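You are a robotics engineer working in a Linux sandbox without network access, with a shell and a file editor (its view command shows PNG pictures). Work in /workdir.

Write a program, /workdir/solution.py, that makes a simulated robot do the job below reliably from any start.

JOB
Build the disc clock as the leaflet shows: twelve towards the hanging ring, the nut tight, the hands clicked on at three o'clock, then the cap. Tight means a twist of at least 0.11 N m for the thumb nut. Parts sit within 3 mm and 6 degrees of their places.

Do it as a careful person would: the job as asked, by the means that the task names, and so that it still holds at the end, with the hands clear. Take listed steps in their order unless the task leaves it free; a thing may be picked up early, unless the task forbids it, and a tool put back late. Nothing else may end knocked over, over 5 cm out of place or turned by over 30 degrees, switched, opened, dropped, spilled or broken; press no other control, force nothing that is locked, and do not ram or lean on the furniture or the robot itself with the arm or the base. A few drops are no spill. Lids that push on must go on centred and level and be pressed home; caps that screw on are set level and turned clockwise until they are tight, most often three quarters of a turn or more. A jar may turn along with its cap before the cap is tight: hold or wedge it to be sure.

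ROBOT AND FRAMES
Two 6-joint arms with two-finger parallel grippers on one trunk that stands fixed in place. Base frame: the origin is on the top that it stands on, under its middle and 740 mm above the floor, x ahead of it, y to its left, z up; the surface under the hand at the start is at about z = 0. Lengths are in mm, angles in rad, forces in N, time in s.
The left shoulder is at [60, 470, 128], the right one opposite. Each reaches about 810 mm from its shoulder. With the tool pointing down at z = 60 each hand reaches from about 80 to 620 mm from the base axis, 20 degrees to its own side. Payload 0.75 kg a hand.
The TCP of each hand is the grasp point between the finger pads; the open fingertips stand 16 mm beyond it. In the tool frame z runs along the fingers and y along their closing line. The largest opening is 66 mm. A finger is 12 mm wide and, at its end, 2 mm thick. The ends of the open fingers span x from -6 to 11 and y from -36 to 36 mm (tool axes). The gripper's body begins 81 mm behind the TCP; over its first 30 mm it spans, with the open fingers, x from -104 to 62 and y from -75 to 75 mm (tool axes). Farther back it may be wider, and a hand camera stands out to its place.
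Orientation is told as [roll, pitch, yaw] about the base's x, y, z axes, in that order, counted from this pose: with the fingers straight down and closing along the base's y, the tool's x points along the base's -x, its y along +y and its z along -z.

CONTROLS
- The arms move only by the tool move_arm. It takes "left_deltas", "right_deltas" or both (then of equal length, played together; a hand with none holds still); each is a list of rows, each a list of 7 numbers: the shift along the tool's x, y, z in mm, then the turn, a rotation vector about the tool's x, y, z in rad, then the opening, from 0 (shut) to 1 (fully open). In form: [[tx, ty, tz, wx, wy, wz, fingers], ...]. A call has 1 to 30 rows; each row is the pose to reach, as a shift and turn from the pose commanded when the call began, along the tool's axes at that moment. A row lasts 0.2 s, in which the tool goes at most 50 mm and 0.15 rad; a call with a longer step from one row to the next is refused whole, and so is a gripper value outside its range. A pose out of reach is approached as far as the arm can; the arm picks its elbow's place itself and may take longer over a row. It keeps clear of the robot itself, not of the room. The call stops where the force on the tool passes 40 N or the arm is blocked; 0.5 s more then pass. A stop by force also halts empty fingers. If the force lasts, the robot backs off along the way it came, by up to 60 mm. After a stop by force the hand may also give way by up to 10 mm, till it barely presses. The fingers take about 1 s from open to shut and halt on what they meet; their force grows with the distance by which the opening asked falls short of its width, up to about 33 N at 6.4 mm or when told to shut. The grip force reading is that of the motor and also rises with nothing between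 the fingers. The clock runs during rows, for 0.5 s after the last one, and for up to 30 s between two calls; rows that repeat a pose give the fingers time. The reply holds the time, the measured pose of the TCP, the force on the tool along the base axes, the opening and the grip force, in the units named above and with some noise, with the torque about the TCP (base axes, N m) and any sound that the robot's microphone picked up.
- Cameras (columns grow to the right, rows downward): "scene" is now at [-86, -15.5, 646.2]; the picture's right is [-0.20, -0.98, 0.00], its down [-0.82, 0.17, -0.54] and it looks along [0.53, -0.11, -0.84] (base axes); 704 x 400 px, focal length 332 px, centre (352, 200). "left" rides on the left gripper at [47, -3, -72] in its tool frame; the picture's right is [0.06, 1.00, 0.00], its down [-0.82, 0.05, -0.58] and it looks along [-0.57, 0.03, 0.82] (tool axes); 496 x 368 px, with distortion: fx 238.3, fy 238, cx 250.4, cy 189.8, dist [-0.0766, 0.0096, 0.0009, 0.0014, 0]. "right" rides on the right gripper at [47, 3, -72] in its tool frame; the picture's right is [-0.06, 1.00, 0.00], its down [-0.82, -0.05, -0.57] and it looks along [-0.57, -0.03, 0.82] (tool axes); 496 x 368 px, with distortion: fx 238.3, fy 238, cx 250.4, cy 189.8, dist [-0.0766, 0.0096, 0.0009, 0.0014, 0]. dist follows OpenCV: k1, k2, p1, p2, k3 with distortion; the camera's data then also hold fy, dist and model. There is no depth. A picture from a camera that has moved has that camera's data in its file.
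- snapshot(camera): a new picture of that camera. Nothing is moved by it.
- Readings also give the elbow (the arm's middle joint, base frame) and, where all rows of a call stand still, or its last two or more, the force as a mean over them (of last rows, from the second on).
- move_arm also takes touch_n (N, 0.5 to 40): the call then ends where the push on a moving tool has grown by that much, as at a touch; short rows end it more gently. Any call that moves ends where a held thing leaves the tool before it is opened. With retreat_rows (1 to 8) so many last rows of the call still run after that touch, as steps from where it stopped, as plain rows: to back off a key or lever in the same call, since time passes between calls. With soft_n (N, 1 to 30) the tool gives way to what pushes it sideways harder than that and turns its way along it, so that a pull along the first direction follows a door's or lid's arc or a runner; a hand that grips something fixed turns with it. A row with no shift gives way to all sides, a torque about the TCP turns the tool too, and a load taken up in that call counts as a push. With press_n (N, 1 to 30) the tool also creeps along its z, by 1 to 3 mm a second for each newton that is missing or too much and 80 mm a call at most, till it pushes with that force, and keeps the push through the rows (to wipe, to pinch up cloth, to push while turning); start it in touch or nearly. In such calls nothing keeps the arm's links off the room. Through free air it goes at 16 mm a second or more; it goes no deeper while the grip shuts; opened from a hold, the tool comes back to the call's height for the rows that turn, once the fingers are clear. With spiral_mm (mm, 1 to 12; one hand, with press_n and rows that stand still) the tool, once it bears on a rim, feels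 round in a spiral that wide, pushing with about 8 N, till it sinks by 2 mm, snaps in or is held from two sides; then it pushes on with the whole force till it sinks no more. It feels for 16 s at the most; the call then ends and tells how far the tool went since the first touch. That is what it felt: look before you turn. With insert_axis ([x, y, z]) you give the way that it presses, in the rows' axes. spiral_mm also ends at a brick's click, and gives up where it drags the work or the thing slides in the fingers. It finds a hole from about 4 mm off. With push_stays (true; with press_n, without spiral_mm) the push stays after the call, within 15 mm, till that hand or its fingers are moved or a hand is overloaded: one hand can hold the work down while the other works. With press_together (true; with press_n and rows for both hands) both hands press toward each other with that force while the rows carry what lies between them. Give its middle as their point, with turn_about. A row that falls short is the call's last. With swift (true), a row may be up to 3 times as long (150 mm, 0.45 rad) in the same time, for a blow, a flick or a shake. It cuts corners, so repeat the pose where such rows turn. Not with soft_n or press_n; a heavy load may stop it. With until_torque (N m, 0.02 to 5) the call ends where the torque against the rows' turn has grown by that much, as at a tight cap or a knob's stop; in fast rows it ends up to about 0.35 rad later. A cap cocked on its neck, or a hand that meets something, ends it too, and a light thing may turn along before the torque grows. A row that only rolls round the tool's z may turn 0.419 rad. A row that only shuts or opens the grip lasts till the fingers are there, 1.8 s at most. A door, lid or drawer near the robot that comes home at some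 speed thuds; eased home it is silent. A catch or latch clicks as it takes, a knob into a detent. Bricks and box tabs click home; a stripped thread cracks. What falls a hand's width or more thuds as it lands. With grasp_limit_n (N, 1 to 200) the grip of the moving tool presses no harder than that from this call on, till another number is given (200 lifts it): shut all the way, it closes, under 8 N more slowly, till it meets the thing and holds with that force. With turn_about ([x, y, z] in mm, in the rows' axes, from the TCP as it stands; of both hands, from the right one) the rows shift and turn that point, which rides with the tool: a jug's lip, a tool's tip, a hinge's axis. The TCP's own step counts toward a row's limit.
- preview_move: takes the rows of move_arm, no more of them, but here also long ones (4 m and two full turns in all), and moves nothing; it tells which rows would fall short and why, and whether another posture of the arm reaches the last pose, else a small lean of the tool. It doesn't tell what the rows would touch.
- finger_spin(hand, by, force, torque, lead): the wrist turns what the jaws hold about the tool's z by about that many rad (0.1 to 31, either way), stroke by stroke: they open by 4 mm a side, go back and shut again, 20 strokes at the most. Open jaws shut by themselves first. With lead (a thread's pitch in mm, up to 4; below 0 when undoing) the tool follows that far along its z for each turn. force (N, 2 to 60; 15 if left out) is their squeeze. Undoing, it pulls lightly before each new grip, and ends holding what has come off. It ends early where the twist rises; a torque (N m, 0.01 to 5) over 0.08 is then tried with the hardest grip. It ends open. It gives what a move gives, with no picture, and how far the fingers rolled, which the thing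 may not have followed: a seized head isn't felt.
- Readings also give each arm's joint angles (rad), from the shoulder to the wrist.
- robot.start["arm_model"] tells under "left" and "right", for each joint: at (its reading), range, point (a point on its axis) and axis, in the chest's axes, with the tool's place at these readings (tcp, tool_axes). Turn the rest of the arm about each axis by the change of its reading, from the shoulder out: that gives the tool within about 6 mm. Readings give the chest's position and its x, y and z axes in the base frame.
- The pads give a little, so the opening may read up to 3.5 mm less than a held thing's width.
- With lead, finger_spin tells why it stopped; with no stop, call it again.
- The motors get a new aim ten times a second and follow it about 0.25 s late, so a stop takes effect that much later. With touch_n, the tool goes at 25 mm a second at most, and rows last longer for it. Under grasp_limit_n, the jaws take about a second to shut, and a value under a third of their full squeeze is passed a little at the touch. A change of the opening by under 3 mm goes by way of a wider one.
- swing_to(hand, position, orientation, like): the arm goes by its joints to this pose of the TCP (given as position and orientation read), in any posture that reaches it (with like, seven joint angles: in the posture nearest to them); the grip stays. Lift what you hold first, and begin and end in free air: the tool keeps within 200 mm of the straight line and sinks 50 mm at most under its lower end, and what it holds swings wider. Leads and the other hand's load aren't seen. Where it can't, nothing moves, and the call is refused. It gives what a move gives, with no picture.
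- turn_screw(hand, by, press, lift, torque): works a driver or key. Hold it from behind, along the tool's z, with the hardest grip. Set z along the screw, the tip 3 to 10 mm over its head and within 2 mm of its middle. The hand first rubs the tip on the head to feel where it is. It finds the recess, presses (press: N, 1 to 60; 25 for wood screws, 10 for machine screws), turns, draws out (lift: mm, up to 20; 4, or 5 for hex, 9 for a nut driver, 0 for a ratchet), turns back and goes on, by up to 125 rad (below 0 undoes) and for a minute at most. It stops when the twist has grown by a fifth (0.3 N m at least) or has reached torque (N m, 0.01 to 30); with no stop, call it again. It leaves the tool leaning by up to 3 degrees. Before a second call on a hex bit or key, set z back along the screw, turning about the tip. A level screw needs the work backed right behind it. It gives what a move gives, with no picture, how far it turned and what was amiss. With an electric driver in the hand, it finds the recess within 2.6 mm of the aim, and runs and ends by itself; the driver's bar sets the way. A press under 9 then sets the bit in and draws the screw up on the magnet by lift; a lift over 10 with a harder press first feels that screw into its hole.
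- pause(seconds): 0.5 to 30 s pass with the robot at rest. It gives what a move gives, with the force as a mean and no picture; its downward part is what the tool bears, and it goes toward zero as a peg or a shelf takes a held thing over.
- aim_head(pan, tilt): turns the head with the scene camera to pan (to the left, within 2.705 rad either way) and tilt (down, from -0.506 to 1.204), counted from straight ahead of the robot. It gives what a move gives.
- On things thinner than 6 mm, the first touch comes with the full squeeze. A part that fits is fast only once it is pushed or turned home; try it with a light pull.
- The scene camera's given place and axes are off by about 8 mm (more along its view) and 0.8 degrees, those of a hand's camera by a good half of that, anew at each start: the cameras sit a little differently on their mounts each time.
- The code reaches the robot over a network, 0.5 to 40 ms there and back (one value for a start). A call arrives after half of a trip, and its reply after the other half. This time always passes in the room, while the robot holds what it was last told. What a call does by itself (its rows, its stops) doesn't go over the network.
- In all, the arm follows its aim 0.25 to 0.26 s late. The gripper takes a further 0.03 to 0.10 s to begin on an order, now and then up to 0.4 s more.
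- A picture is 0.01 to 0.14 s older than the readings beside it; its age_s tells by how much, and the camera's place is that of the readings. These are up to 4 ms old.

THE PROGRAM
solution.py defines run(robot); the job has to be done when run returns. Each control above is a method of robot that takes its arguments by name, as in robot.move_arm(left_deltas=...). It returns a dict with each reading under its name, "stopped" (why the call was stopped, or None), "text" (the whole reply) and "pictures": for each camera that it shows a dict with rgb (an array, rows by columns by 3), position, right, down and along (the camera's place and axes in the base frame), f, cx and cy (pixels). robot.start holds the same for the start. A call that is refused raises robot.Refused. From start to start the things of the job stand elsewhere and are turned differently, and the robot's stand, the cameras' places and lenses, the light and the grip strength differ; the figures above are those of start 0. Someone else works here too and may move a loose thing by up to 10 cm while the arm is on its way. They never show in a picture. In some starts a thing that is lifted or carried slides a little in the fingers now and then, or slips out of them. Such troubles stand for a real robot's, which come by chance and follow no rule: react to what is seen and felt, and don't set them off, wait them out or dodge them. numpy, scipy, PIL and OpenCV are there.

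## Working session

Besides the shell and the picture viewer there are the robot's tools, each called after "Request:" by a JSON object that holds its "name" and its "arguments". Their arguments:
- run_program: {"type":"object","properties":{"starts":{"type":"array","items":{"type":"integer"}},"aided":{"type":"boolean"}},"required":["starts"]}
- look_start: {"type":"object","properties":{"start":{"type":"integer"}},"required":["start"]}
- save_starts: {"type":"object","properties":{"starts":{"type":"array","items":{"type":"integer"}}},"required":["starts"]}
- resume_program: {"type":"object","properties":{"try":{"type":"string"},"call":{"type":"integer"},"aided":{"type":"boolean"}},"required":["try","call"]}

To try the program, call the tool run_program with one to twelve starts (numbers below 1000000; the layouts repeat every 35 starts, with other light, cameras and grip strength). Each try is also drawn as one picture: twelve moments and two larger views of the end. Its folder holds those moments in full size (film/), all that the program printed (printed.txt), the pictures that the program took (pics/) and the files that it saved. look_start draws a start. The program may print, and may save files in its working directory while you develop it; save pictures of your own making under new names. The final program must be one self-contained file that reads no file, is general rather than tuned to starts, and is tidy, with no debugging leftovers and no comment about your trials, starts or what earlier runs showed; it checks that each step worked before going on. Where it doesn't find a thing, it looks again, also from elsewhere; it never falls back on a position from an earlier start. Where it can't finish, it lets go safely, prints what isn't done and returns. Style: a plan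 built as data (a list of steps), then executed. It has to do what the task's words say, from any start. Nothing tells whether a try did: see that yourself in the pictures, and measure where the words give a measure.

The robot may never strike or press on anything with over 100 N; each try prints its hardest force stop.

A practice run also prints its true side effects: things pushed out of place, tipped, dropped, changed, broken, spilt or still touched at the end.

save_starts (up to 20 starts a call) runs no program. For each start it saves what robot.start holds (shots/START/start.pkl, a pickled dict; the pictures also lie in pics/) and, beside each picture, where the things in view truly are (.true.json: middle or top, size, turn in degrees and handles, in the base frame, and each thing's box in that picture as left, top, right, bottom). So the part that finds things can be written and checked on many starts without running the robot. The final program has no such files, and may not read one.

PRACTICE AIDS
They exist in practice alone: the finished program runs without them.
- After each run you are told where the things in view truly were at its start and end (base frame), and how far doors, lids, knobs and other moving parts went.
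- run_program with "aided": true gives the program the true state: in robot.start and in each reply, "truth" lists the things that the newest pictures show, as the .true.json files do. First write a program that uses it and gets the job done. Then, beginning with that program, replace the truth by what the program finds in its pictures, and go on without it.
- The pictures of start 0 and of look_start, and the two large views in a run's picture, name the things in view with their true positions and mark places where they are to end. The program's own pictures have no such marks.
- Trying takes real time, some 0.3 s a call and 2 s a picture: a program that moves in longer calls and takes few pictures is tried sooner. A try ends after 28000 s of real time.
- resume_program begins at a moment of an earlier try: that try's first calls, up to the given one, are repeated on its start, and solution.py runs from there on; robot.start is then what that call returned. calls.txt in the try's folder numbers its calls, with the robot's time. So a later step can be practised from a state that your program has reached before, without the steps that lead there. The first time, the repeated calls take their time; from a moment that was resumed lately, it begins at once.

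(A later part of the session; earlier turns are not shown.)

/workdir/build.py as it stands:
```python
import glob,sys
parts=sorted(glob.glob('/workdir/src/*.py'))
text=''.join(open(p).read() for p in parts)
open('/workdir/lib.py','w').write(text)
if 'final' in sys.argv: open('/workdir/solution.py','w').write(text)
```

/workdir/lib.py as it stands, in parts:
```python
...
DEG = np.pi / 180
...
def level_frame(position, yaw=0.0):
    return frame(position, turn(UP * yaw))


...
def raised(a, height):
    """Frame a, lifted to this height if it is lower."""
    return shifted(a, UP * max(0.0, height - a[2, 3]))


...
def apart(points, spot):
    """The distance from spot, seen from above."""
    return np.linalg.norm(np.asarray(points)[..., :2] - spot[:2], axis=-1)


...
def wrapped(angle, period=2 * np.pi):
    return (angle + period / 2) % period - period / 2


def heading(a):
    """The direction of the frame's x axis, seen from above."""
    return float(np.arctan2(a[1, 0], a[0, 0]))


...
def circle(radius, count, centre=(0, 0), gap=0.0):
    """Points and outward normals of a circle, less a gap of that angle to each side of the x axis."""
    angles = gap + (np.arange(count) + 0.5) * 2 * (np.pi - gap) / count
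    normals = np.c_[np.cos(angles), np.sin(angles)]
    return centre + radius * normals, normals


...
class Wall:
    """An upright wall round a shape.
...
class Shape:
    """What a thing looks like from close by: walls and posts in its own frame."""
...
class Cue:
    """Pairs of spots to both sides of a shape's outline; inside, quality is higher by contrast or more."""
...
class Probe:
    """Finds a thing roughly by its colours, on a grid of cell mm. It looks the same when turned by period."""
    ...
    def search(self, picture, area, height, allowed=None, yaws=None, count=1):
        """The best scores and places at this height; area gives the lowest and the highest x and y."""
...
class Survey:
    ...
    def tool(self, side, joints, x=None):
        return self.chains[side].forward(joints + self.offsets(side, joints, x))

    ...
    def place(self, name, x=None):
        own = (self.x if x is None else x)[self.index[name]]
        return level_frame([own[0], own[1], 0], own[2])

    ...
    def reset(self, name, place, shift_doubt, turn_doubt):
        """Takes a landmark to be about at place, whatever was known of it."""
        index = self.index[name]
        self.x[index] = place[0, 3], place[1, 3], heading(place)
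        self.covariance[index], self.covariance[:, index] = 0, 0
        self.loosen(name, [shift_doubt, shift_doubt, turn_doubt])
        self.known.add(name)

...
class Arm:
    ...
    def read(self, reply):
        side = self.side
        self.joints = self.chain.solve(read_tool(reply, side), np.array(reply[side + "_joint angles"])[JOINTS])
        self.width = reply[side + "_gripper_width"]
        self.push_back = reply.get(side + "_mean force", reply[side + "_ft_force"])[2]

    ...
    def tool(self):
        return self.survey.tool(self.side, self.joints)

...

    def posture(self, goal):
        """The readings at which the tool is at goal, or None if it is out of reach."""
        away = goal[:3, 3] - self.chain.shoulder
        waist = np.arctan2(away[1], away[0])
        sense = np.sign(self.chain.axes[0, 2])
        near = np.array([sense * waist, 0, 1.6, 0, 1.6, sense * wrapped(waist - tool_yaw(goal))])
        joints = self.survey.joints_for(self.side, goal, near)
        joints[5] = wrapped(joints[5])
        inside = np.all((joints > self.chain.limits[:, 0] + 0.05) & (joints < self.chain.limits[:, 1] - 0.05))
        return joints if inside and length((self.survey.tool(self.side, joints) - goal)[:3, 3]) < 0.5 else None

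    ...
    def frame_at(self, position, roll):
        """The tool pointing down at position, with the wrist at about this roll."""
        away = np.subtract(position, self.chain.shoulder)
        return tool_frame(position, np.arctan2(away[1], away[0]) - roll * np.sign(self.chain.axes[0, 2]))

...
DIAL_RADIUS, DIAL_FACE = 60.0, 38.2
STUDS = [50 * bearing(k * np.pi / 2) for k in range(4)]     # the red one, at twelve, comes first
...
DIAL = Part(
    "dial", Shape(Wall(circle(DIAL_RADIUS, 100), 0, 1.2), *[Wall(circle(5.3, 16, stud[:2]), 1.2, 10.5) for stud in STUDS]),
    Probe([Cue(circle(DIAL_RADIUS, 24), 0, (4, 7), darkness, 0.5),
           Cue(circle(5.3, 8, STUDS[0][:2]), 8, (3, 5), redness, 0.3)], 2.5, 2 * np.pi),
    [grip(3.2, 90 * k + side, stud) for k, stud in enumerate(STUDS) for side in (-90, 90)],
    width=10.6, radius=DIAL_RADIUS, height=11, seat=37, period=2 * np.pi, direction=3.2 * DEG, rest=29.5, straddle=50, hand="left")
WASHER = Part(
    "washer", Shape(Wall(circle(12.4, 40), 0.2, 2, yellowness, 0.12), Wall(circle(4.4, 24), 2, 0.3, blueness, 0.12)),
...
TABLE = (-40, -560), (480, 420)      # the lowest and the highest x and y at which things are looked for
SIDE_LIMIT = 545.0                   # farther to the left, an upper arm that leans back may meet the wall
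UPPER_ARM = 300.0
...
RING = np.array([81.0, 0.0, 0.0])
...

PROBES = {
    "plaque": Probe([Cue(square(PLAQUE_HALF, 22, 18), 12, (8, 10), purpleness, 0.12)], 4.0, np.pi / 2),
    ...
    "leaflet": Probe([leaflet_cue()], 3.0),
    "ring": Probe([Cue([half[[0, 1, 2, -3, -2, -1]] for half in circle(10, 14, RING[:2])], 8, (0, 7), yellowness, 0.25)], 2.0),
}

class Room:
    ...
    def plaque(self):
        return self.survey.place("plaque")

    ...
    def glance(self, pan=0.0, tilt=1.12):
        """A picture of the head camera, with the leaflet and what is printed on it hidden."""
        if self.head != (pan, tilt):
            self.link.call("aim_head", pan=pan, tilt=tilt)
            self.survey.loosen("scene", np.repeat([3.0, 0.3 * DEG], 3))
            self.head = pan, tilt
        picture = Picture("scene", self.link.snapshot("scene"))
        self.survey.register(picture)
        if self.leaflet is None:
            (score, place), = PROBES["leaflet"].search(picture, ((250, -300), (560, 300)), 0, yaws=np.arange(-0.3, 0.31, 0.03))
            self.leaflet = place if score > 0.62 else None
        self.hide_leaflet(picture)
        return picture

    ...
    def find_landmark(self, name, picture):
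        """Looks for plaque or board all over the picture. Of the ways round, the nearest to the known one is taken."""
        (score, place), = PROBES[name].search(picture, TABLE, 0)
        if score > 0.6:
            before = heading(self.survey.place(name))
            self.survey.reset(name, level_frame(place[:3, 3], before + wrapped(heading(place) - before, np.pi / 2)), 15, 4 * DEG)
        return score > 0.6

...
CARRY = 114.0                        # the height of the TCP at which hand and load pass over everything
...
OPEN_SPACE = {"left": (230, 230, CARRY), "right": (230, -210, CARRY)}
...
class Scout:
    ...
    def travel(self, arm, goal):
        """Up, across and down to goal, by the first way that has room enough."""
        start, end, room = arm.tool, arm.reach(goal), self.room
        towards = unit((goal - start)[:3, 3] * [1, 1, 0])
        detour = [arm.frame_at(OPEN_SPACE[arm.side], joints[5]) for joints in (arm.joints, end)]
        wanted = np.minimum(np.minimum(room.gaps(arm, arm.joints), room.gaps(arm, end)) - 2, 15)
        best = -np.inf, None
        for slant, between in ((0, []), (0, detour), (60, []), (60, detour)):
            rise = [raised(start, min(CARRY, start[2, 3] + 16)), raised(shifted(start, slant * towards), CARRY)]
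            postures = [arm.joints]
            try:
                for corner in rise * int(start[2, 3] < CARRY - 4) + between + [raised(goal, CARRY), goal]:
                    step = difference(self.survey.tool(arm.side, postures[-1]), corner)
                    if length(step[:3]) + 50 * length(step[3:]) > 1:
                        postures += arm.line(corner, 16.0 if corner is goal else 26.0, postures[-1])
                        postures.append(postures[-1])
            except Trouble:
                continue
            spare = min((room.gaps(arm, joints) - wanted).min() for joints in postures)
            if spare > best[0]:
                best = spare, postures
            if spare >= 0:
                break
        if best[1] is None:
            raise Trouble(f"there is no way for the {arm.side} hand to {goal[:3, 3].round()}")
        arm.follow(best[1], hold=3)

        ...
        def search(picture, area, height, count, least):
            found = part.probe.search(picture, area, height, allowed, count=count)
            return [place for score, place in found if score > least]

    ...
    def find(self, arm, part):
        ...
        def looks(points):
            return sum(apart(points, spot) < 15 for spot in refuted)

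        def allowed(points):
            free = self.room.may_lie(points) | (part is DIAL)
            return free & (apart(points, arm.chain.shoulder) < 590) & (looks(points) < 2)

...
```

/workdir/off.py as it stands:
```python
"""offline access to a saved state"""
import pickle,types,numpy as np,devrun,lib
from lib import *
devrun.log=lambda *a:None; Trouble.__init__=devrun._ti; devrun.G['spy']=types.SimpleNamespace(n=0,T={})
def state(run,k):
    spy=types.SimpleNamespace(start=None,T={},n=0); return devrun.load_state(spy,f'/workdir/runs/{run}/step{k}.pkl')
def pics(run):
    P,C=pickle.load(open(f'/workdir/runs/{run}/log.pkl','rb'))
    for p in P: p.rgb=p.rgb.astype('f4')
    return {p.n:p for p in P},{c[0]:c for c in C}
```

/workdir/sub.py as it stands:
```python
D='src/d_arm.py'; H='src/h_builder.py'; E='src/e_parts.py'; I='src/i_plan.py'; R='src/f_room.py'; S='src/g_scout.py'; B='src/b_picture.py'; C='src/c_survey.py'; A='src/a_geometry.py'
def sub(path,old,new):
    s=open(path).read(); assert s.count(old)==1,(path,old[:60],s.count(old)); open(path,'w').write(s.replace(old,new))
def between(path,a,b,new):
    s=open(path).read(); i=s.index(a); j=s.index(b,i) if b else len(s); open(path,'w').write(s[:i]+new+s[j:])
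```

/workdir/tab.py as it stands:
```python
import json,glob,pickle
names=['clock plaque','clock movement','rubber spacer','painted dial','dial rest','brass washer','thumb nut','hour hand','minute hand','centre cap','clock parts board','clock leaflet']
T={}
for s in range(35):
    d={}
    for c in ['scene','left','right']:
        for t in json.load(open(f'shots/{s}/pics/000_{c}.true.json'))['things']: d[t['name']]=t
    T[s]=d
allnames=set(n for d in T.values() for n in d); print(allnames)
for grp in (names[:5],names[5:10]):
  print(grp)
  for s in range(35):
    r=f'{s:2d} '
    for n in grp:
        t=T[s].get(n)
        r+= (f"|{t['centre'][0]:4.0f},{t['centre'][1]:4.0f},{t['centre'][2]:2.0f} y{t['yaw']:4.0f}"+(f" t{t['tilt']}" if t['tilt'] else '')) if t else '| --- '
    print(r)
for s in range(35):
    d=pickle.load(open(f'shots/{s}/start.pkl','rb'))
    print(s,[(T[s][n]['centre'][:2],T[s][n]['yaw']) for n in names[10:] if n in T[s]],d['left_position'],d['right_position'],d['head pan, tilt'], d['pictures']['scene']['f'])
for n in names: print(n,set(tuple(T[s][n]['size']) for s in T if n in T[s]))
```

```bash
cd /workdir && sed -n 261,440p src/h_builder.py; cat src/i_plan.py; cat devrun.py ex7.py
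```

```text
            arm.grip(0, LIGHT_SQUEEZE)
        self.lower(arm, part, posture)
        arm.load = None

    def is_as_believed(self, arm):
        """Looks whether the load has slid or the plaque has shifted."""
        before = inverse(self.room.plaque) @ arm.tool @ arm.held
        self.check_hold(arm, self.look(arm))
        change = difference(before, inverse(self.room.plaque) @ arm.tool @ arm.held)
        return length(change[:2]) < 1.3 and abs(change[2]) < 2.5 and length(change[3:]) < 3 * DEG

    def lower(self, arm, part, posture):
        """Goes down step by step through the postures, and wiggles where the load is held up."""
        level, snaps, wiggles = part.entry + 4, self.link.snaps, [1.5, 2.2, 3.0, 3.0]
        ground = PLAQUE_TOP if part is MOVEMENT else part.seat
        floor = max(part.seat, ground + FINGER_END - arm.held[2, 3]) + 7 * (part is NUT)
        gate = POCKET_NECK if part is MOVEMENT else floor + 3.5
        while level > floor - 14:
            self.check_width(arm)
            spot, held_up = placed(arm.tool, arm.held[:3, 3]), arm.push_back > HELD_UP
            if spot[2] < (gate if held_up or self.link.snaps > snaps else floor + 1.2):
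                if not part.clicks or self.click_home(arm, snaps, CLICK_FORCES[:2 if wiggles else None]):
                    return
                if part is MOVEMENT and spot[2] < floor + 2:
                    return
                if spot[2] < floor + 1.2 and self.click_home(arm, snaps, CLICK_FORCES[2:]):
                    return
                arm.push(3)
                spot, held_up = placed(arm.tool, arm.held[:3, 3]), True
            if not held_up:
                arm.creep(posture(level - part.step) - posture(level))
                level -= part.step
            elif wiggles and spot[2] > floor - 6:
                arm.wiggle(spot - self.room.plaque[:3, 3], wiggles.pop(0))
            else:
                break
        raise Trouble(f"the {part.name} does not go on")

    def click_home(self, arm, snaps, forces=CLICK_FORCES):
        """Presses till more than so many snaps were heard, and no harder: that could lever the movement out."""
        for force in forces:
            if self.link.snaps == snaps:
                arm.push(force)
        return self.link.snaps > snaps

    def secure(self, arm, part):
        """Sees to it that, by ear, all fits up to this part's hold. The movement is pressed home through the dial."""
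        def missing():
            return sum(each.clicks for each in parts) - len(self.doubts) - self.link.snaps + self.link.pops

        parts = {*self.room.built, part}
        base = DIAL if DIAL in parts else part
        for top in (base, part if part.clicks else base) * 2:
            if missing() <= 0:
                return
            self.press_on(arm, top)
            if not self.is_placed(part, self.inspect(arm, part)[0]):
                raise Trouble(f"the {part.name} is not in its place")
        self.doubts += [f"a click is missing at or under the {part.name}, though it was pressed"] * missing()

    def press_on(self, arm, part):
        """Presses with the fingertips on a part of the clock, to both sides of the spindle and clear of the blades."""
        top, snaps = DIAL_FACE if part is DIAL else part.seat + part.height, self.link.snaps
        tool = min((self.room.plaque @ grip(top, degrees) for degrees in range(45, 360, 90)),
                   key=lambda each: self.room.strain(arm, each))
        arm.opening = part.straddle
        self.travel(arm, raised(tool, CARRY - 6))
        arm.come_down(tool, CARRY - 12 - tool[2, 3])
        self.click_home(arm, snaps)
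        self.let_go(arm)

    def seat_dial(self):
        """Sees to it that the dial lies flat round the spacer's collar, with twelve towards the ring."""
        arm = self.use(DIAL.hand)
        for _ in range(7):
            dial, _ = self.inspect(arm, DIAL)
            if dial is None:
                raise Trouble("the dial does not show on the clock")
            off = (self.room.plaque - dial)[:3, 3] * [1, 1, 0]
            if lean(dial) > 1.3 * DEG or length(off) > 1.5:
                self.shift_dial(arm, dial, off)
            elif abs(wrapped(heading(dial) - heading(self.room.seat(DIAL)))) > 2.0 * DEG:
                self.turn_dial(arm, dial)
            else:
                return
            self.survey.loosen("plaque", [2, 2, 1 * DEG])
        raise Trouble("the dial does not come to lie flat and straight")

    def shift_dial(self, arm, dial, off):
        """Pushes the dial by its rim till its hole drops over the collar. On the collar it lies aslant."""
        way = unit(off - 40 * dial[:3, 2] * [1, 1, 0])
        rim = level_frame((dial[:3, 3] - DIAL_RADIUS * way) * [1, 1, 0], np.arctan2(way[1], way[0]))
        faces = [(rim @ grip(31, degrees, np.array([-depth, 0, 0]), along), penalty) for degrees, along, depth, penalty
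                 in ((180, 0, 9.2, 0), (0, 0, 2.8, 2), (90, 3.5, 4, 4), (-90, 3.5, 4, 4))]
        touch = min(faces, key=lambda face: self.room.strain(arm, face[0]) + face[1])[0]
        arm.opening = 0
        self.travel(arm, shifted(touch, -7 * way))
        arm.go(shifted(touch, (length(off) + 1.2) * way), 1.5)
        arm.go(shifted(touch, -7 * way), 4)

    def turn_dial(self, arm, dial):
        """Shuts the fingers where a stud belongs, which brings it there."""
        straight = level_frame(dial[:3, 3] * [1, 1, 0] + DIAL.seat * UP, heading(self.room.seat(DIAL)))
        tool = min((straight @ grip(5, 90 * k + side, stud) for k, stud in enumerate(STUDS) for side in (0, 180)),
                   key=lambda each: self.room.strain(arm, each))
        arm.opening = DIAL.width + 12 + 2 * length(placed(dial, STUDS[0]) - placed(straight, STUDS[0]))
        self.travel(arm, shifted(tool, 20 * UP))
        arm.come_down(tool, 12)
        arm.grip(0, LIGHT_SQUEEZE)
        self.let_go(arm)

    # ------------------------------------------------------------ the nut

    def take_nut(self, arm, roll, along, tips, squeeze):
        """Grips the nut on its thread, with the wrist at this roll and the fingertips at this height."""
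        def goal():
            return arm.frame_at(self.room.plaque[:3, 3] + UP * (tips + FINGER_END), roll) @ frame((-along, 0, 0))

        self.survey.loosen("plaque", [1.5, 1.5, 2 * DEG])
        if arm.opening == 0:
            arm.push(0)
            arm.grip(NUT.width + 11)
            arm.roll(roll - arm.joints[5])
            self.look(arm)
            arm.go(goal(), 2)
        else:
            arm.opening = NUT.width + 15
            self.travel(arm, shifted(goal(), 22 * UP))
            self.look(arm)
            arm.come_down(goal(), 14)
        arm.grip(0, squeeze)
        if abs(arm.width + 1 - NUT.width) > 2.5:
            raise Trouble("the fingers did not get hold of the nut")

    def turn_nut(self, arm):
        """One stroke, pressing so that the plaque stays put. Tells whether the nut resisted."""
        arm.push(3)
        return bool(arm.roll(NUT_STROKE - arm.joints[5], 0.25, until_torque=0.06))

    def twist_nut(self, arm, torque):
        """A slow stroke with the hardest grip. Tells whether the nut, and not the washer, has borne this torque."""
        self.let_go(arm)
        self.secure(arm, NUT)
        self.take_nut(arm, -0.3, 3.0, 44.0, FULL_SQUEEZE)
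        arm.push(3)
        stopped = arm.roll(0.6, 0.03, until_torque=torque)
        return "torque" in str(stopped) and arm.tool[2, 3] - FINGER_END > NUT.seat + 1

    def tighten_nut(self):
        """Runs the nut down with a light grip, which does not lever the movement out, and tries it twice over."""
        arm = self.use(NUT.hand)
        for _ in range(14):
            self.take_nut(arm, -NUT_STROKE, 0.5, 45.0, LIGHT_SQUEEZE)
            borne = 0
            for torque in TRIAL_TWISTS if self.turn_nut(arm) else ():
                borne += self.twist_nut(arm, torque)
                if borne == 2:
                    self.let_go(arm)
                    self.secure(arm, NUT)
                    return
        raise Trouble("the nut does not get tight")

    def keep_dial_straight(self):
        """If the nut has dragged the dial round, it is slackened, the dial is set right and it is tightened again."""
        arm = self.use(NUT.hand)
        for _ in range(3):
            dial, _ = self.inspect(arm, DIAL)
            if dial is None:
                raise Trouble("the dial does not show on the clock")
            skew = wrapped(heading(dial) - heading(self.room.plaque))
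            if abs(skew) < 4.5 * DEG:
                self.room.skew = skew / 2
                return
            self.take_nut(arm, 1.0, 2.0, 43.5, FULL_SQUEEZE)
            arm.push(3)
            arm.roll(-2.0, 0.08)
            self.let_go(arm)
            self.seat_dial()
            self.tighten_nut()
        raise Trouble("the dial turns with the nut")


# ---------------------------------------------------------------- the plan

ATTEMPTS = 6
LEFT_VIEWS = [("plaque", 170, 0), ("plaque", 120, 1.5), ("plaque", 120, -1.5)]
RIGHT_VIEWS = [("board", 190, 0), ("board", 130, 1.5), ("plaque", 120, 1.2), ("plaque", 120, -1.2)]
PLAN = [
    ("find the plaque and the parts board", Builder.take_bearings, ()),
    ("calibrate the left arm", Builder.calibrate, ("left", LEFT_VIEWS)),
    ("bring the plaque within reach", Builder.draw_plaque_near, ()),
    ("calibrate the right arm", Builder.calibrate, ("right", RIGHT_VIEWS)),
    ("find the hanging ring", Builder.find_ring, ()),
    ("press the movement into the plaque", Builder.mount, (MOVEMENT,)),
    ("put the spacer on", Builder.mount, (SPACER,)),
    ("lay the dial on, twelve towards the ring", Builder.mount, (DIAL,)),
    ("centre the dial on the spacer", Builder.seat_dial, ()),
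    ("put the washer on", Builder.mount, (WASHER,)),
    ("start the nut on its thread", Builder.mount, (NUT, Builder.turn_nut)),
    ("screw the nut tight", Builder.tighten_nut, ()),
    ("see that the dial has stayed straight", Builder.keep_dial_straight, ()),
    ("click the hour hand on at three", Builder.mount, (HOUR_HAND,)),
    ("click the minute hand on at twelve", Builder.mount, (MINUTE_HAND,)),
    ("press the cap on", Builder.mount, (CAP,)),
    ("take the hands clear", Builder.clear_hands, ()),
]


def perform(builder, action, arguments):
    """Does a step, and begins it anew after trouble. Returns the last trouble if it does not work out."""
    trouble = None
    for _ in range(ATTEMPTS):
        try:
            if trouble:
                builder.recover()
            action(builder, *arguments)
            return None
        except Trouble as error:
            trouble = error
    return trouble


def run(robot):
    builder = Builder(robot)
    for number, (_, action, arguments) in enumerate(PLAN):
        trouble = perform(builder, action, arguments)
        if trouble:
            perform(builder, Builder.recover, ())
            perform(builder, Builder.clear_hands, ())
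            print(f"Gave up: {trouble}.")
            print("Not done: " + "; ".join(name for name, *_ in PLAN[number:-1]) + ".")
            return
    print("; ".join(["The clock is built"] + builder.doubts) + ".")
"""dev wrapper: logs calls, pictures and fits; saves the state before each step"""
import pickle,time,traceback,functools,copy,numpy as np,cv2
import lib
from lib import *
from dbg import tframe,truthplace
np.set_printoptions(precision=1,suppress=True,linewidth=200)
NAMES={'movement':'clock movement','spacer':'rubber spacer','dial':'painted dial','washer':'brass washer','nut':'thumb nut','hour hand':'hour hand','minute hand':'minute hand','cap':'centre cap'}
PARTS={p.name:p for p in (MOVEMENT,SPACER,DIAL,WASHER,NUT,HOUR_HAND,MINUTE_HAND,CAP)}
G=dict(troubles=[],depth=0,pics=[],spy=None,log=None)
def log(*a): G['log'].write(f"{G['spy'].n:4d} "+' '*G['depth']+' '.join(str(x) for x in a)+'\n'); G['log'].flush()
def fr(f): return 'None' if f is None else f"{f[:3,3]} y{heading(f)/DEG:.1f} t{lean(f)/DEG:.1f}"
def tr(n):
    t=G['spy'].T.get(NAMES.get(n,n)); return '' if t is None else f"<{tframe(t)[:3,3]} y{heading(tframe(t))/DEG:.0f} t{t['tilt']}>"
class Spy:
    def __init__(s,robot):
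        s.r=robot; s.start=robot.start; s.Refused=robot.Refused; s.T={}; s.calls=[]; s.n=0; s.note(robot.start)
    def note(s,r):
        for t in r.get('truth',[]): s.T[t['name']]=t
    def __getattr__(s,k):
        f=getattr(s.r,k)
        def g(**a):
            r=f(**a); s.n+=1
            if k=='snapshot': s.note(r)
            s.calls.append((s.n,k,a,{q:v for q,v in r.items() if q not in('pictures','truth')}))
            for l in r['text'].split('\n'):
                if l.startswith(('heard','stopped')) or 'short' in l: log('!!',l[:150])
            return r
        return g
def wrap(cls,name,fmt=None,enter=None):
    f=getattr(cls,name)
    @functools.wraps(f)
    def g(self,*a,**k):
        if enter: log(name,'>',enter(self,*a,**k))
        G['depth']+=1
        try: r=f(self,*a,**k)
        finally: G['depth']-=1
        try:
            if fmt: log(name,fmt(self,r,*a,**k))
        except Exception as e: log(name,'LOGERR',repr(e))
        return r
    setattr(cls,name,g)
def e6(arm,goal): d=difference(goal,arm.tool); return f"{d[:3]} {d[3:]/DEG}"
def keep(p):
    for q in G['pics'][1:-3]:
        if q.name!='scene' or q.n>8: q.__dict__.pop('edge_maps',None); q.rgb=q.rgb.astype('u1',copy=False)
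    if not any(p is q for q in G['pics'][-3:]): p.n=G['spy'].n; p.fits=[]; p.truth=dict(G['spy'].T); G['pics'].append(p)
def reg(s,r,p,*a): keep(p)
_r=Survey.register
def _reg(s,p,*a): _r(s,p,*a); (keep(p) if not hasattr(p,'n') else 0); p.mount=None if p.name=='scene' else s.mount(p.name)
Survey.register=_reg
def _sl(s,r,p): p.plaque=s.place('plaque'); p.board=s.place('board'); return f"#{p.n} {p.name} {p.landmarks} {'MISSING '+str(r) if r else ''} pl {fr(p.plaque)} {tr('clock plaque')}"
wrap(Survey,'sight_landmarks',_sl)
wrap(Survey,'measure_fingers',lambda s,r,p:f"{s.mounted} {s.x[s.index[p.name]][8:11]}")
def _fit(s,r,p,eye,g,*a,**k):
    if hasattr(p,'fits'): p.fits.append((np.vstack([e.found for _,e in r.edges]),r.frame,r.quality))
    return f"#{getattr(p,'n',0)} {fr(r.frame)} q{r.quality:.2f} m{r.merit:.2f} s{r.surprise:.0f}"
wrap(Shape,'fit',_fit)
wrap(Probe,'search',lambda s,r,p,*a,**k:f"#{p.n} "+' '.join(f"{a:.2f}{f[:2,3].round()}" for a,f in r))
wrap(Scout,'travel',lambda s,r,arm,g:f"{arm.side} {g[:3,3]} J5 {arm.joints[5]:.2f} err {difference(g,arm.tool)[:3]} clr {s.room.gaps(arm,arm.joints).round()} w{arm.width}")
wrap(Scout,'locate',lambda s,r,part,p,*a,**k:f"{part.name} {fr(r)} {tr(part.name)}"+('' if r is None else f" probe {part.probe.score(p,r):.2f}"))
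wrap(Builder,'check_hold',lambda s,r,arm,p,**k:f"{fr(arm.held)} w{arm.width}",lambda s,arm,p,**k:f"was {fr(arm.held)} truth-in-tool {placed(inverse(arm.tool),tframe(G['spy'].T[NAMES[arm.load.name]])[:3,3]) if NAMES[arm.load.name] in G['spy'].T else ''} {tr(arm.load.name)}")
wrap(Scout,'inspect',lambda s,r,arm,part:f"{part.name} {fr(None if r[0] is None else inverse(s.room.seat(part))@r[0])} {tr(part.name)} {tr('clock plaque')}")
for n in ('pick_up','put_on','lower','press_on'): wrap(Builder,n,None,lambda s,arm,part,*a:part.name)
wrap(Builder,'is_as_believed',lambda s,r,arm:f"{r} {st(arm)}")
wrap(Builder,'lay_down',None,lambda s,arm:arm.load.name)
for n in ('shift_dial','turn_dial'): wrap(Builder,n,None,lambda s,*a:'')
def rel(n):
    T=G['spy'].T; return round(wrapped(heading(tframe(T[n]))-heading(tframe(T['clock plaque'])))/DEG) if n in T and 'clock plaque' in T else None
wrap(Builder,'twist_nut',lambda s,r,arm,tq:f"{tq} {r} before: nut {rel('thumb nut')} dial {rel('painted dial')} {st(arm)}")
_ti=Trouble.__init__
def _tinit(s,*a):
    _ti(s,*a); import sys
    if sys._getframe(1).f_code.co_name!='reach' or sys._getframe(3).f_code.co_name!='travel': log('TROUBLE',*a); G['troubles'].append(f"{G['spy'].n}:{a[0]}")
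Trouble.__init__=_tinit
_rd=Arm.read
def _read(s,r): _rd(s,r); s.twist=r[s.side+'_ft_torque'][2]
Arm.read=_read
def st(arm):
    t=arm.tool; pl=arm.survey.place('plaque')[:3,3]
    if arm.load: where=f"part {placed(t,arm.held[:3,3])-pl}"
    else: p=placed(t,[0,0,16]); where=f"tip {p-pl if apart(p,pl)<30 else p}"
    return f"{where} F{arm.push_back:.1f} T{arm.twist:.2f} w{arm.width}"
wrap(Arm,'land',lambda s,r,end,pt,*a:f"{placed(s.tool,pt)-placed(s.survey.tool(s.side,end),pt)} {st(s)}")
wrap(Arm,'go',lambda s,r,g,*a,**k:f"err {difference(g,s.tool)[:3]} {st(s)}")
wrap(Arm,'come_down',lambda s,r,g,*a,**k:f"err {difference(g,s.tool)[:3]} {st(s)}")
for n in ('push','wiggle','grip'): wrap(Arm,n,lambda s,r,a,*b,**k:f"{np.round(a,1)} {b if b else ''} {st(s)}")
wrap(Arm,'roll',lambda s,r,a,*b,**k:f"{a:.2f} {st(s)} J5 {s.joints[5]:.3f} lag {(s.aim[5]-s.joints[5])/DEG:.2f}")
_c=Arm.creep
def _creep(s,*a,**k):
    r=_c(s,*a,**k)
    import sys
    if sys._getframe(1).f_code.co_name=='lower': log('step',st(s))
    return r
Arm.creep=_creep
def save_state(b,k):
    P=lambda v:[p.name for p in v]
    arms={s:{q:(v.name if q=='load' and v else v) for q,v in a.__dict__.items() if q not in('link','survey','chain')} for s,a in b.arms.items()}
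    room={q:v for q,v in b.room.__dict__.items() if q not in('link','survey','built')}
    rest={q:v for q,v in b.__dict__.items() if q not in('survey','room','arms','link','offered','clicked','laid')}
    pickle.dump(dict(S=b.survey,arms=arms,room=room,built=P(b.room.built),offered=P(b.offered),fits=b.link.snaps-b.link.pops,rest=rest,n=G['spy'].n,T=G['spy'].T),open(f'step{k}.pkl','wb'))
def load_state(spy,path):
    d=pickle.load(open(path,'rb')); b=Builder.__new__(Builder); b.survey=d['S']; b.__dict__.update(d['rest']); b.link=Link(spy)
    P=lambda k:[PARTS[n] for n in d.get(k,[])]
    b.room=Room(b.link,b.survey); b.room.__dict__.update(d['room']); b.room.built=P('built'); b.offered=P('offered'); b.link.snaps=d.get('fits',len(P('clicked'))); b.arms={}
    for q in ('drags','doubts','missed'): b.__dict__.setdefault(q,[])
    b.laid={}
    for s,v in d['arms'].items():
        a=Arm.__new__(Arm); a.load=a.held=None; a.push_back=0; a.lead=np.zeros(6); a.__dict__.update(v); a.load=PARTS.get(a.load); a.link,a.survey,a.chain=b.link,b.survey,b.survey.chains[s]; b.arms[s]=a
    if 'sought' not in b.__dict__: b.sought=set(PARTS); b.origin=None; b.survey.mounted={'left','right'}
    spy.n=d['n']; spy.T.update(d['T']); return b
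def dump():
    out=[]
    for p in G['pics']:
        q=copy.copy(p); q.__dict__.pop('edge_maps',None); q.rgb=p.rgb.astype('u1'); out.append(q)
    pickle.dump((out,G['spy'].calls),open('log.pkl','wb'))
def main(robot,first=0,last=99,state=None,extra=None):
    spy=G['spy']=Spy(robot); G['log']=open('log.txt','w'); t0=time.time()
    b=Builder(spy) if state is None else load_state(spy,f'/workdir/runs/{state}/step{first}.pkl')
    marks=[]
    try:
        for k,(name,action,args) in enumerate(lib.PLAN):
            if first<=k<=last:
                save_state(b,k); log('=====',k,name); marks.append(f'{k}@{spy.n}')
                t=lib.perform(b,action,args)
                if t: raise t
        save_state(b,last+1); marks.append(f'end@{spy.n}')
        if extra: extra(b)
        print('OK',' '.join(marks),b.doubts,'snaps',b.link.snaps,'pops',b.link.pops)
    except Exception as e:
        log(traceback.format_exc()); print('FAIL',repr(e),' '.join(marks),spy.n)
    finally: dump(); print(G['troubles'][:12],'real',round(time.time()-t0),'cpu',round(time.process_time()))
"""drop test: take a part, let it fall on its way to the clock, and see whether it is taken again"""
import sys; sys.path.insert(0,'/workdir')
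import devrun,lib,numpy as np
from lib import *
from devrun import log,G,NAMES
def drops(parts,cycles,seed=0):
    def extra(b):
        rng=np.random.default_rng(seed); res=[]
        for part in parts:
            arm=b.use(part.hand)
            def fetch(b):
                if not b.carries(arm): b.pick_up(arm,part,*b.find(arm,part))
            home=None
            for k in range(cycles+1):
                n=G['spy'].n; log('=====',part.name,k)
                t=lib.perform(b,fetch,())
                if k: res.append(f"{part.name}{k}@{n} {where} {'FAIL' if t else 'ok'} {G['spy'].n-n}"); print(res[-1])
                if t: 
                    lib.perform(b,Builder.recover,()); break
                if k==cycles: b.lay_down(arm); break
                home=arm.tool[:3,3] if home is None else home
                u=rng.uniform(0.1,0.85); spot=home*(1-u)+u*b.room.plaque[:3,3]
                b.approach(arm,spot,rng.uniform(95,114),arm.joints[5])
                arm.opening=min(66,part.width+6); arm.send([arm.aim]*4); b.note_parting(arm,arm.tool); arm.opening=66; arm.send([arm.aim]*4)
                for cam in ('scene',arm.side): b.link.snapshot(cam)
                t=G['spy'].T[NAMES[part.name]]; where=f"from {arm.tool[:2,3].round()} to {t['centre']} t{t['tilt']}"
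    return extra
```

```bash
cd /workdir && grep -n "robot's body\|TROUBLE\|travel\|=====" runs/043_start54/log.txt | tail -45 | cut -c1-190; python3 tab.py | head -40
```

```text
342: 243 travel right [194.7  -1.9 128.2] J5 -0.05 err [-0.6  0.5  0.6] clr [ 89. 366.  99. 885.] w66.0
349: 245 travel right [189.2 -21.1 140. ] J5 -0.05 err [ 0.7  0.2 -0.3] clr [ 86. 345.  99. 907.] w66.0
352: 247 travel right [204.5 -66.5 100. ] J5 -0.04 err [ 0.5 -0.3 -0.1] clr [113. 307.  99. 935.] w66.0
362: 250  travel right [205.1 -68.5  39.1] J5 2.49 err [ 1.1 -0.8 -0.2] clr [118. 265.  99. 915.] w38.0
375: 260 travel right [ 211.7 -194.9   95.6] J5 2.45 err [ 0.4 -0.4 -1. ] clr [ 201.  157.   99. 1027.] w22.4
376: 264 ===== nut 2
377: 266 travel right [ 211.  -194.1  100. ] J5 -0.04 err [-1.4  1.5  0. ] clr [ 179.  193.   99. 1030.] w66.0
383: 268  travel right [ 212.9 -194.    48.3] J5 1.54 err [-0.2 -0.1 -0.2] clr [ 197.  141.   72. 1005.] w38.0
396: 278 travel right [ 206.2 -132.7  105.6] J5 1.45 err [-0.7  0.2 -0.4] clr [153. 192.  91. 988.] w22.3
397: 282 ===== nut 3
398: 283 travel right [ 205.5 -132.8  100. ] J5 -0.05 err [-1.  -0.1  0.5] clr [139. 245.  99. 988.] w66.0
404: 285  travel right [ 209.3 -134.1   48.3] J5 1.63 err [ 0.5 -0.2  0.6] clr [159. 191.  70. 965.] w38.0
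418: 295  travel right [ 207.9 -133.9  114. ] J5 1.70 err [1.  0.8 1. ] clr [157. 191.  95. 990.] w22.3
420: 297  travel right [ 233.7 -108.2   42.7] J5 1.67 err [-0.1 -0.7 -1.4] clr [167. 224.  47. 937.] w22.3
426: 304 ===== hour hand 0
428: 306 travel right [ 142. -180.  100.] J5 -0.05 err [-0.6  0.9  0.6] clr [ 129.  181.   99. 1042.] w66.0
436: 308  travel right [ 142.8 -179.9   55.7] J5 -0.33 err [ 0.4 -0.2 -0.6] clr [ 108.  170.   99. 1018.] w30.0
451: 318 travel right [172.2 -37.9  95.9] J5 -0.29 err [ 0.7 -0.4  1.2] clr [ 72. 314.  99. 917.] w13.8
452: 322 ===== hour hand 1
453: 323 travel right [172.7 -40.4 100. ] J5 -0.05 err [-0.6 -0.  -0. ] clr [ 75. 322.  99. 919.] w65.7
464: 325 travel right [167.6 -59.7 140. ] J5 -0.05 err [ 1.2 -0.5  1.2] clr [ 76. 302.  99. 947.] w65.7
467: 327 travel right [186. -28. 110.] J5 -0.05 err [ 1.6 -0.2  0.3] clr [ 85. 338.  99. 907.] w65.7
478: 329 travel right [ 280. -330.  220.] J5 0.52 err [-1.4 -0.7 -0.2] clr [ 336.  140.   99. 1067.] w65.7
481: 331 travel right [ 189.4 -570.7  100. ] J5 -0.04 err [-0.5  2.6 -4.8] clr [514.  42.  99. 915.] w65.7
490: 333 travel right [ -28.6 -597.   100. ] J5 -0.05 err [ 2.   3.5 -3.6] clr [509.  31.  99. 874.] w65.7
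499: 335  !! right hand out of reach, approached as far as the arm can: row 9 (row 9: the arm would meet the robot's body; short by 9.0 mm and 0.07 rad)
500: 335  TROUBLE the right arm was stopped (row 9 (row 9: the arm would meet the robot's body; short by 9.0 mm and 0.07 rad))
501: 336  !! right hand out of reach, approached as far as the arm can: row 2 (row 2: the arm would meet the robot's body; short by 16.0 mm and 0.105 rad)
502: 336  TROUBLE the right arm was stopped (row 2 (row 2: the arm would meet the robot's body; short by 16.0 mm and 0.105 rad))
503: 337  !! right hand out of reach, approached as far as the arm can: row 2 (row 2: the arm would meet the robot's body; short by 15.0 mm and 0.105 rad)
504: 337  TROUBLE the right arm was stopped (row 2 (row 2: the arm would meet the robot's body; short by 15.0 mm and 0.105 rad))
505: 337 ===== minute hand 0
507: 338  !! right hand out of reach, approached as far as the arm can: row 2 (row 2: the arm would meet the robot's body; short by 15.0 mm and 0.105 rad)
508: 338  TROUBLE the right arm was stopped (row 2 (row 2: the arm would meet the robot's body; short by 15.0 mm and 0.105 rad))
509: 339  !! right hand out of reach, approached as far as the arm can: row 2 (row 2: the arm would meet the robot's body; short by 16.0 mm and 0.105 rad)
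510: 339  TROUBLE the right arm was stopped (row 2 (row 2: the arm would meet the robot's body; short by 16.0 mm and 0.105 rad))
511: 340  !! right hand out of reach, approached as far as the arm can: row 2 (row 2: the arm would meet the robot's body; short by 15.0 mm and 0.105 rad)
512: 340  TROUBLE the right arm was stopped (row 2 (row 2: the arm would meet the robot's body; short by 15.0 mm and 0.105 rad))
513: 340 ===== cap 0
515: 341  !! right hand out of reach, approached as far as the arm can: row 2 (row 2: the arm would meet the robot's body; short by 17.0 mm and 0.105 rad)
516: 341  TROUBLE the right arm was stopped (row 2 (row 2: the arm would meet the robot's body; short by 17.0 mm and 0.105 rad))
517: 342  !! right hand out of reach, approached as far as the arm can: row 2 (row 2: the arm would meet the robot's body; short by 16.0 mm and 0.105 rad)
518: 342  TROUBLE the right arm was stopped (row 2 (row 2: the arm would meet the robot's body; short by 16.0 mm and 0.105 rad))
519: 343  !! right hand out of reach, approached as far as the arm can: row 2 (row 2: the arm would meet the robot's body; short by 15.0 mm and 0.105 rad)
520: 343  TROUBLE the right arm was stopped (row 2 (row 2: the arm would meet the robot's body; short by 15.0 mm and 0.105 rad))
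{'minute hand', 'hour hand', 'clock parts board', 'centre cap', 'rubber spacer', 'brass washer', 'painted dial', 'clock leaflet', 'dial rest', 'clock movement', 'brush box', 'clock plaque', 'thumb nut'}
['clock plaque', 'clock movement', 'rubber spacer', 'painted dial', 'dial rest']
 0 | 211, -20,10 y  -5| 364,-285,31 y-158| 219,-431, 5 y -90| 150, 224,35 y -39| 150, 224,18 y -64
 1 | 161,  51,10 y-179| 386,-234,31 y-112|  81,-215,10 y-131 t20| 174, 235,35 y -80| 174, 235,18 y-105
 2 | 156,  12,10 y -88| 221,-143,40 y  33|  61,-116, 5 y  11| 166, 192,35 y -84| 166, 192,18 y-109
 3 | 234,  45,10 y-167| 297,-176,40 y  -7|  80,-297, 5 y 105| 139, 279,35 y -35| 139, 279,18 y -60
 4 | 177,  36,10 y -79|  65,-214,35 y 179 t11|  31,-138, 5 y -83| 212, 232,35 y -70| 212, 232,18 y -95
 5 | 205,  35,10 y 104| 405,-303,31 y  79| 318,-207, 9 y-130 t17| 198, 274,35 y -44| 198, 274,18 y -69
 6 | 219,  54,10 y -77| 337,-292,31 y 177|  54,-179, 5 y  48| 149, 254,35 y -91| 149, 254,18 y-116
 7 | 158,  44,10 y-172|  76,-279,36 y -19 t10| 299,   0, 5 y  26| 149, 252,35 y -69| 149, 252,18 y -94
 8 | 181,  34,10 y -84| 281,-113,40 y-108| 367,-266, 5 y  79| 139, 235,35 y -38| 139, 235,18 y -63
 9 | 154,  47,10 y   6| 380,-283,31 y 104| 135,-278,14 y -46| 172, 260,35 y -65| 172, 260,18 y -90
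10 | 183,  46,10 y -85| 131,-265,40 y -77| 290,-142,14 y  19| 194, 238,35 y -50| 194, 238,18 y -75
11 | 228,  39,10 y-166|  91,-299,38 y -54 t13| 325,-188, 5 y 176| 180, 242,35 y -58| 180, 242,18 y -83
12 | 216, -10,10 y 178|  58,-190,35 y-153 t8| 107,-352,10 y   0 t19| 152, 225,35 y -66| 152, 225,18 y -91
13 | 208,  36,10 y -77|  43,-160,31 y 150| 226,-359, 5 y  -6| 187, 228,35 y -66| 187, 228,18 y -91
14 | 235,  55,10 y  90| 270,-362,31 y -62| 365,-289, 5 y  27| 158, 270,35 y -84| 158, 270,18 y-109
15 | 205,  46,10 y -19| 379,-268,31 y 140| 199,-339, 5 y -46| 167, 244,35 y -61| 167, 244,18 y -86
16 | 182,  39,10 y 178| 110,-307,37 y -54 t11| 258,-169,14 y-147| 139, 251,35 y -56| 139, 251,18 y -81
17 | 210, 100,10 y -80| 324,-298,31 y 106| 132, -32,14 y -54| 163, 290,35 y -81| 163, 290,18 y-106
18 | 160,  20,10 y -92|  47,-277,40 y -57|  33, -77,12 y 112 t29| 103, 226,35 y -82| --- 
19 | 197,  55,10 y -69|  46,-140,31 y  21| 295,-186,14 y 162| 150, 263,35 y -54| 150, 263,18 y -79
20 | 180,  40,10 y-100| 337,-279,31 y-173| 240,-334, 5 y-111| 135, 270,35 y -68| 135, 270,18 y -93
21 | 206,  93,10 y 101| 255,-121,40 y  39| 337,-169, 5 y 132| 163, 302,35 y -55| 163, 302,18 y -80
22 | 164, -10,10 y -91| 275,-140,40 y -23|  39,-212, 5 y-124| 124, 207,35 y -70| 124, 207,18 y -95
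23 | 167,  51,10 y -78| 319,-317,31 y  -9| 131, -75,12 y -31 t29|  94, 262,35 y -58|  94, 262,18 y -83
24 | 188,  36,10 y 108|  68,-249,36 y 116 t9| 292,-363, 5 y-124| 168, 243,35 y -70| 168, 243,18 y -95
25 | 187,  46,10 y 175| 235,-109,40 y -27| 163,-301,10 y -16 t21| 133, 255,35 y -44| 133, 255,18 y -69
26 | 218, 109,10 y-174| 289,-111,40 y  84| 336,-201, 5 y -32| 192, 321,35 y -53| 192, 321,18 y -78
27 | 169,  19,10 y -98| 199,-140,40 y  80| 298,-253, 5 y  97| 139, 205,35 y -69| 139, 205,18 y -94
28 | 191,  -4,10 y 125| 375,-308,31 y 117| 115,-335,14 y  -7| 198, 206,35 y -74| 198, 206,18 y -99
29 | 216,  52,10 y -93| 224,-129,40 y  93| 178,-305, 9 y-177 t17| 199, 264,35 y -54| 199, 264,18 y -79
30 | 196,  48,10 y  -4|  75,-227,37 y 156 t11| 336,-276, 5 y 177| 136, 237,35 y -45| 136, 237,18 y -70
31 | 173,  98,10 y -81|  67,-136,36 y 150 t9|  89,-279, 5 y-125| 149, 317,35 y -33| 149, 317,18 y -58
32 | 180,  21,10 y -88| 290,-138,40 y-177|  70,-130, 5 y -97| 199, 282,35 y -91| 199, 282,18 y-116
33 | 212,  63,10 y -91| 295, -86,40 y-179| 172,-356, 5 y  86| 189, 274,35 y -56| 189, 274,18 y -81
34 | 168,  46,10 y   7|  14,-251,35 y 170 t9| 188,-324, 5 y  20|  88, 265,35 y -37|  88, 265,18 y -62
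['brass washer', 'thumb nut', 'hour hand', 'minute hand', 'centre cap']
 0 | 273,-310,18 y -90| 163,-303,14 y   6| 138,-244,21 y -90| 147,-175,21 y -90| 277,-234,15 y -91
 1 | 273,-260,18 y -90| 191,-286,14 y  46| 138,-194,21 y -90| 147,-125,21 y -90| 282,-167,15 y 162Exception ignored on flushing sys.stdout:
BrokenPipeError: [Errno 32] Broken pipe
```

```bash
cd /workdir && cat > /tmp/e.py <<'EOF'
from sub import *
sub(S,'''        detour = [arm.frame_at(OPEN_SPACE[arm.side], joints[5]) for joints in (arm.joints, end)]
''','''        detour = [arm.frame_at(OPEN_SPACE[arm.side], joints[5]) for joints in (arm.joints, end)]
        arc = [raised(self.survey.tool(arm.side, joints), CARRY) for joints in np.linspace(arm.joints, end, 6)[1:-1]]
''')
sub(S,"((0, []), (0, detour), (60, []), (60, detour)):","((0, []), (0, detour), (60, []), (60, detour), (0, arc)):")
sub(S,"return free & (apart(points, arm.chain.shoulder) < 590) & (looks(points) < 2)","return free & arm.serves(points) & (looks(points) < 2)")
sub(D,'''    def posture(self, goal):
        """The readings''','''    def serves(self, points):
        """Which spots are within reach, on the side of the arm's base where the work is."""
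        away = points - self.chain.shoulder
        inwards = np.arctan2(-np.sign(self.chain.shoulder[1]) * away[..., 1], away[..., 0])
        return (apart(points, self.chain.shoulder) < 590) & (inwards > -0.45) & (inwards < 2.1)

    def posture(self, goal):
        """The readings''')
sub(E,'''    "dial", Shape(Wall(circle(DIAL_RADIUS, 100), 0, 1.2), *[Wall(circle(5.3, 16, stud[:2]), 1.2, 10.5) for stud in STUDS]),
''','''    "dial", Shape(Wall(circle(DIAL_RADIUS, 100), 0, 1.2),
                  *[Wall(circle(5.3, 16, stud[:2]), 1.2, 10.5) for stud in STUDS]),
''')
sub(E,'''    width=10.6, radius=DIAL_RADIUS, height=11, seat=37, period=2 * np.pi, direction=3.2 * DEG, rest=29.5, straddle=50, hand="left")''',
'''    width=10.6, radius=DIAL_RADIUS, height=11, seat=37, period=2 * np.pi, direction=3.2 * DEG, rest=29.5,
    straddle=50, hand="left")''')
sub(R,'''    "ring": Probe([Cue([half[[0, 1, 2, -3, -2, -1]] for half in circle(10, 14, RING[:2])], 8, (0, 7), yellowness, 0.25)], 2.0),
''','''    "ring": Probe([ring_cue()], 2.0),
''')
sub(R,'''PROBES = {''','''def ring_cue():
    """The outer side of the hanging ring, which stands clear of the plaque."""
    points, normals = circle(10, 14, RING[:2])
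    outer = normals[:, 0] > 0.2
    return Cue((points[outer], normals[outer]), 8, (0, 7), yellowness, 0.25)


PROBES = {''')
sub(R,'''            (score, place), = PROBES["leaflet"].search(picture, ((250, -300), (560, 300)), 0, yaws=np.arange(-0.3, 0.31, 0.03))
''','''            (score, place), = PROBES["leaflet"].search(picture, FAR_SIDE, 0, yaws=np.arange(-0.3, 0.31, 0.03))
''')
sub(R,'''SIDE_LIMIT =''','''FAR_SIDE = (250, -300), (560, 300)   # the same for the leaflet
SIDE_LIMIT =''')
sub(R,'''            self.survey.reset(name, level_frame(place[:3, 3], before + wrapped(heading(place) - before, np.pi / 2)), 15, 4 * DEG)
''','''            nearest = before + wrapped(heading(place) - before, np.pi / 2)
            self.survey.reset(name, level_frame(place[:3, 3], nearest), 15, 4 * DEG)
''')
EOF
python3 /tmp/e.py || (cp /tmp/e.py e_.py && python3 e_.py); python3 build.py; awk 'length>120{print FILENAME": "FNR": "length}' src/*.py; python3 -c "
import lib,numpy as np
p,n=lib.circle(10,14,(81,0)); print(np.nonzero(n[:,0]>0.2))"
```

```text
(array([ 0,  1,  2, 11, 12, 13]),)
```

```bash
cd /workdir && grep -c "def serves" src/d_arm.py; grep -c "def ring_cue" src/f_room.py; grep -c FAR_SIDE src/f_room.py; ls e_.py; cat t14.py; python3 - <<'EOF'
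import ast,re
src=open('/workdir/lib.py').read()
t=ast.parse(src)
names=[]
for n in ast.walk(t):
    if isinstance(n,(ast.FunctionDef,ast.ClassDef)): names.append(n.name)
for n in t.body:
    if isinstance(n,ast.Assign):
        for x in ast.walk(n.targets[0]):
            if isinstance(x,ast.Name): names.append(x.id)
for n in sorted(set(names)):
    if len(re.findall(r'\b'+n+r'\b',src))<2: print('unused',n)
EOF
```

```text
1
1
2
from off import *
import json
from dbg import tframe
b=state('040_start62',7); arm=b.arms['left']; b.room.built=[MOVEMENT,SPACER]; j0=arm.joints.copy()
def follow(ps,hold=0):
    g=np.array([b.room.gaps(arm,j) for j in ps]).min(0); arm.joints=ps[-1]; out.append(f"{545-g[3]:.0f}/{g[:3].min():.0f}")
arm.follow=follow
for s in range(35):
    T={}
    for c in ['scene','left','right']:
        for t in json.load(open(f'shots/{s}/pics/000_{c}.true.json'))['things']: T[t['name']]=t
    if 'clock leaflet' not in T: continue
    b.survey.reset('plaque',tframe(T['clock plaque']),1,1); lf=tframe(T['clock leaflet']); lf[2,3]=0; b.room.leaflet=lf
    dial=tframe(T['painted dial']); dial[2,3]=29.5; out=[]; arm.joints=j0.copy()
    for name,h,r in LEFT_VIEWS: b.approach(arm,b.room.plaque[:3,3],h,r,back=35)
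    b.park(arm); out.append('|')
    b.approach(arm,dial[:3,3],138,0,16); v=f"view J5 {arm.joints[5]:.1f} off {apart(arm.tool[:3,3],dial[:3,3]):.0f}"
    g=b.choose_grip(arm,DIAL,dial,None); t=b.grasp(DIAL,dial,g); b.travel(arm,t@frame((0,0,-23))); v+=f" grip J5 {arm.joints[5]:.1f} lean {lean(t)/DEG:.0f}"
    b.travel(arm,raised(b.room.seat(DIAL)@g,100)); v+=f" end J5 {arm.joints[5]:.1f} {b.room.gaps(arm,arm.posture(b.room.seat(DIAL)@g))[:3].min():.0f}"
    b.park(arm)
    print(s,'wall',round(T['clock parts board']['centre'][1]+780),' '.join(out),v)
unused runls: cannot access 'e_.py': No such file or directory
```

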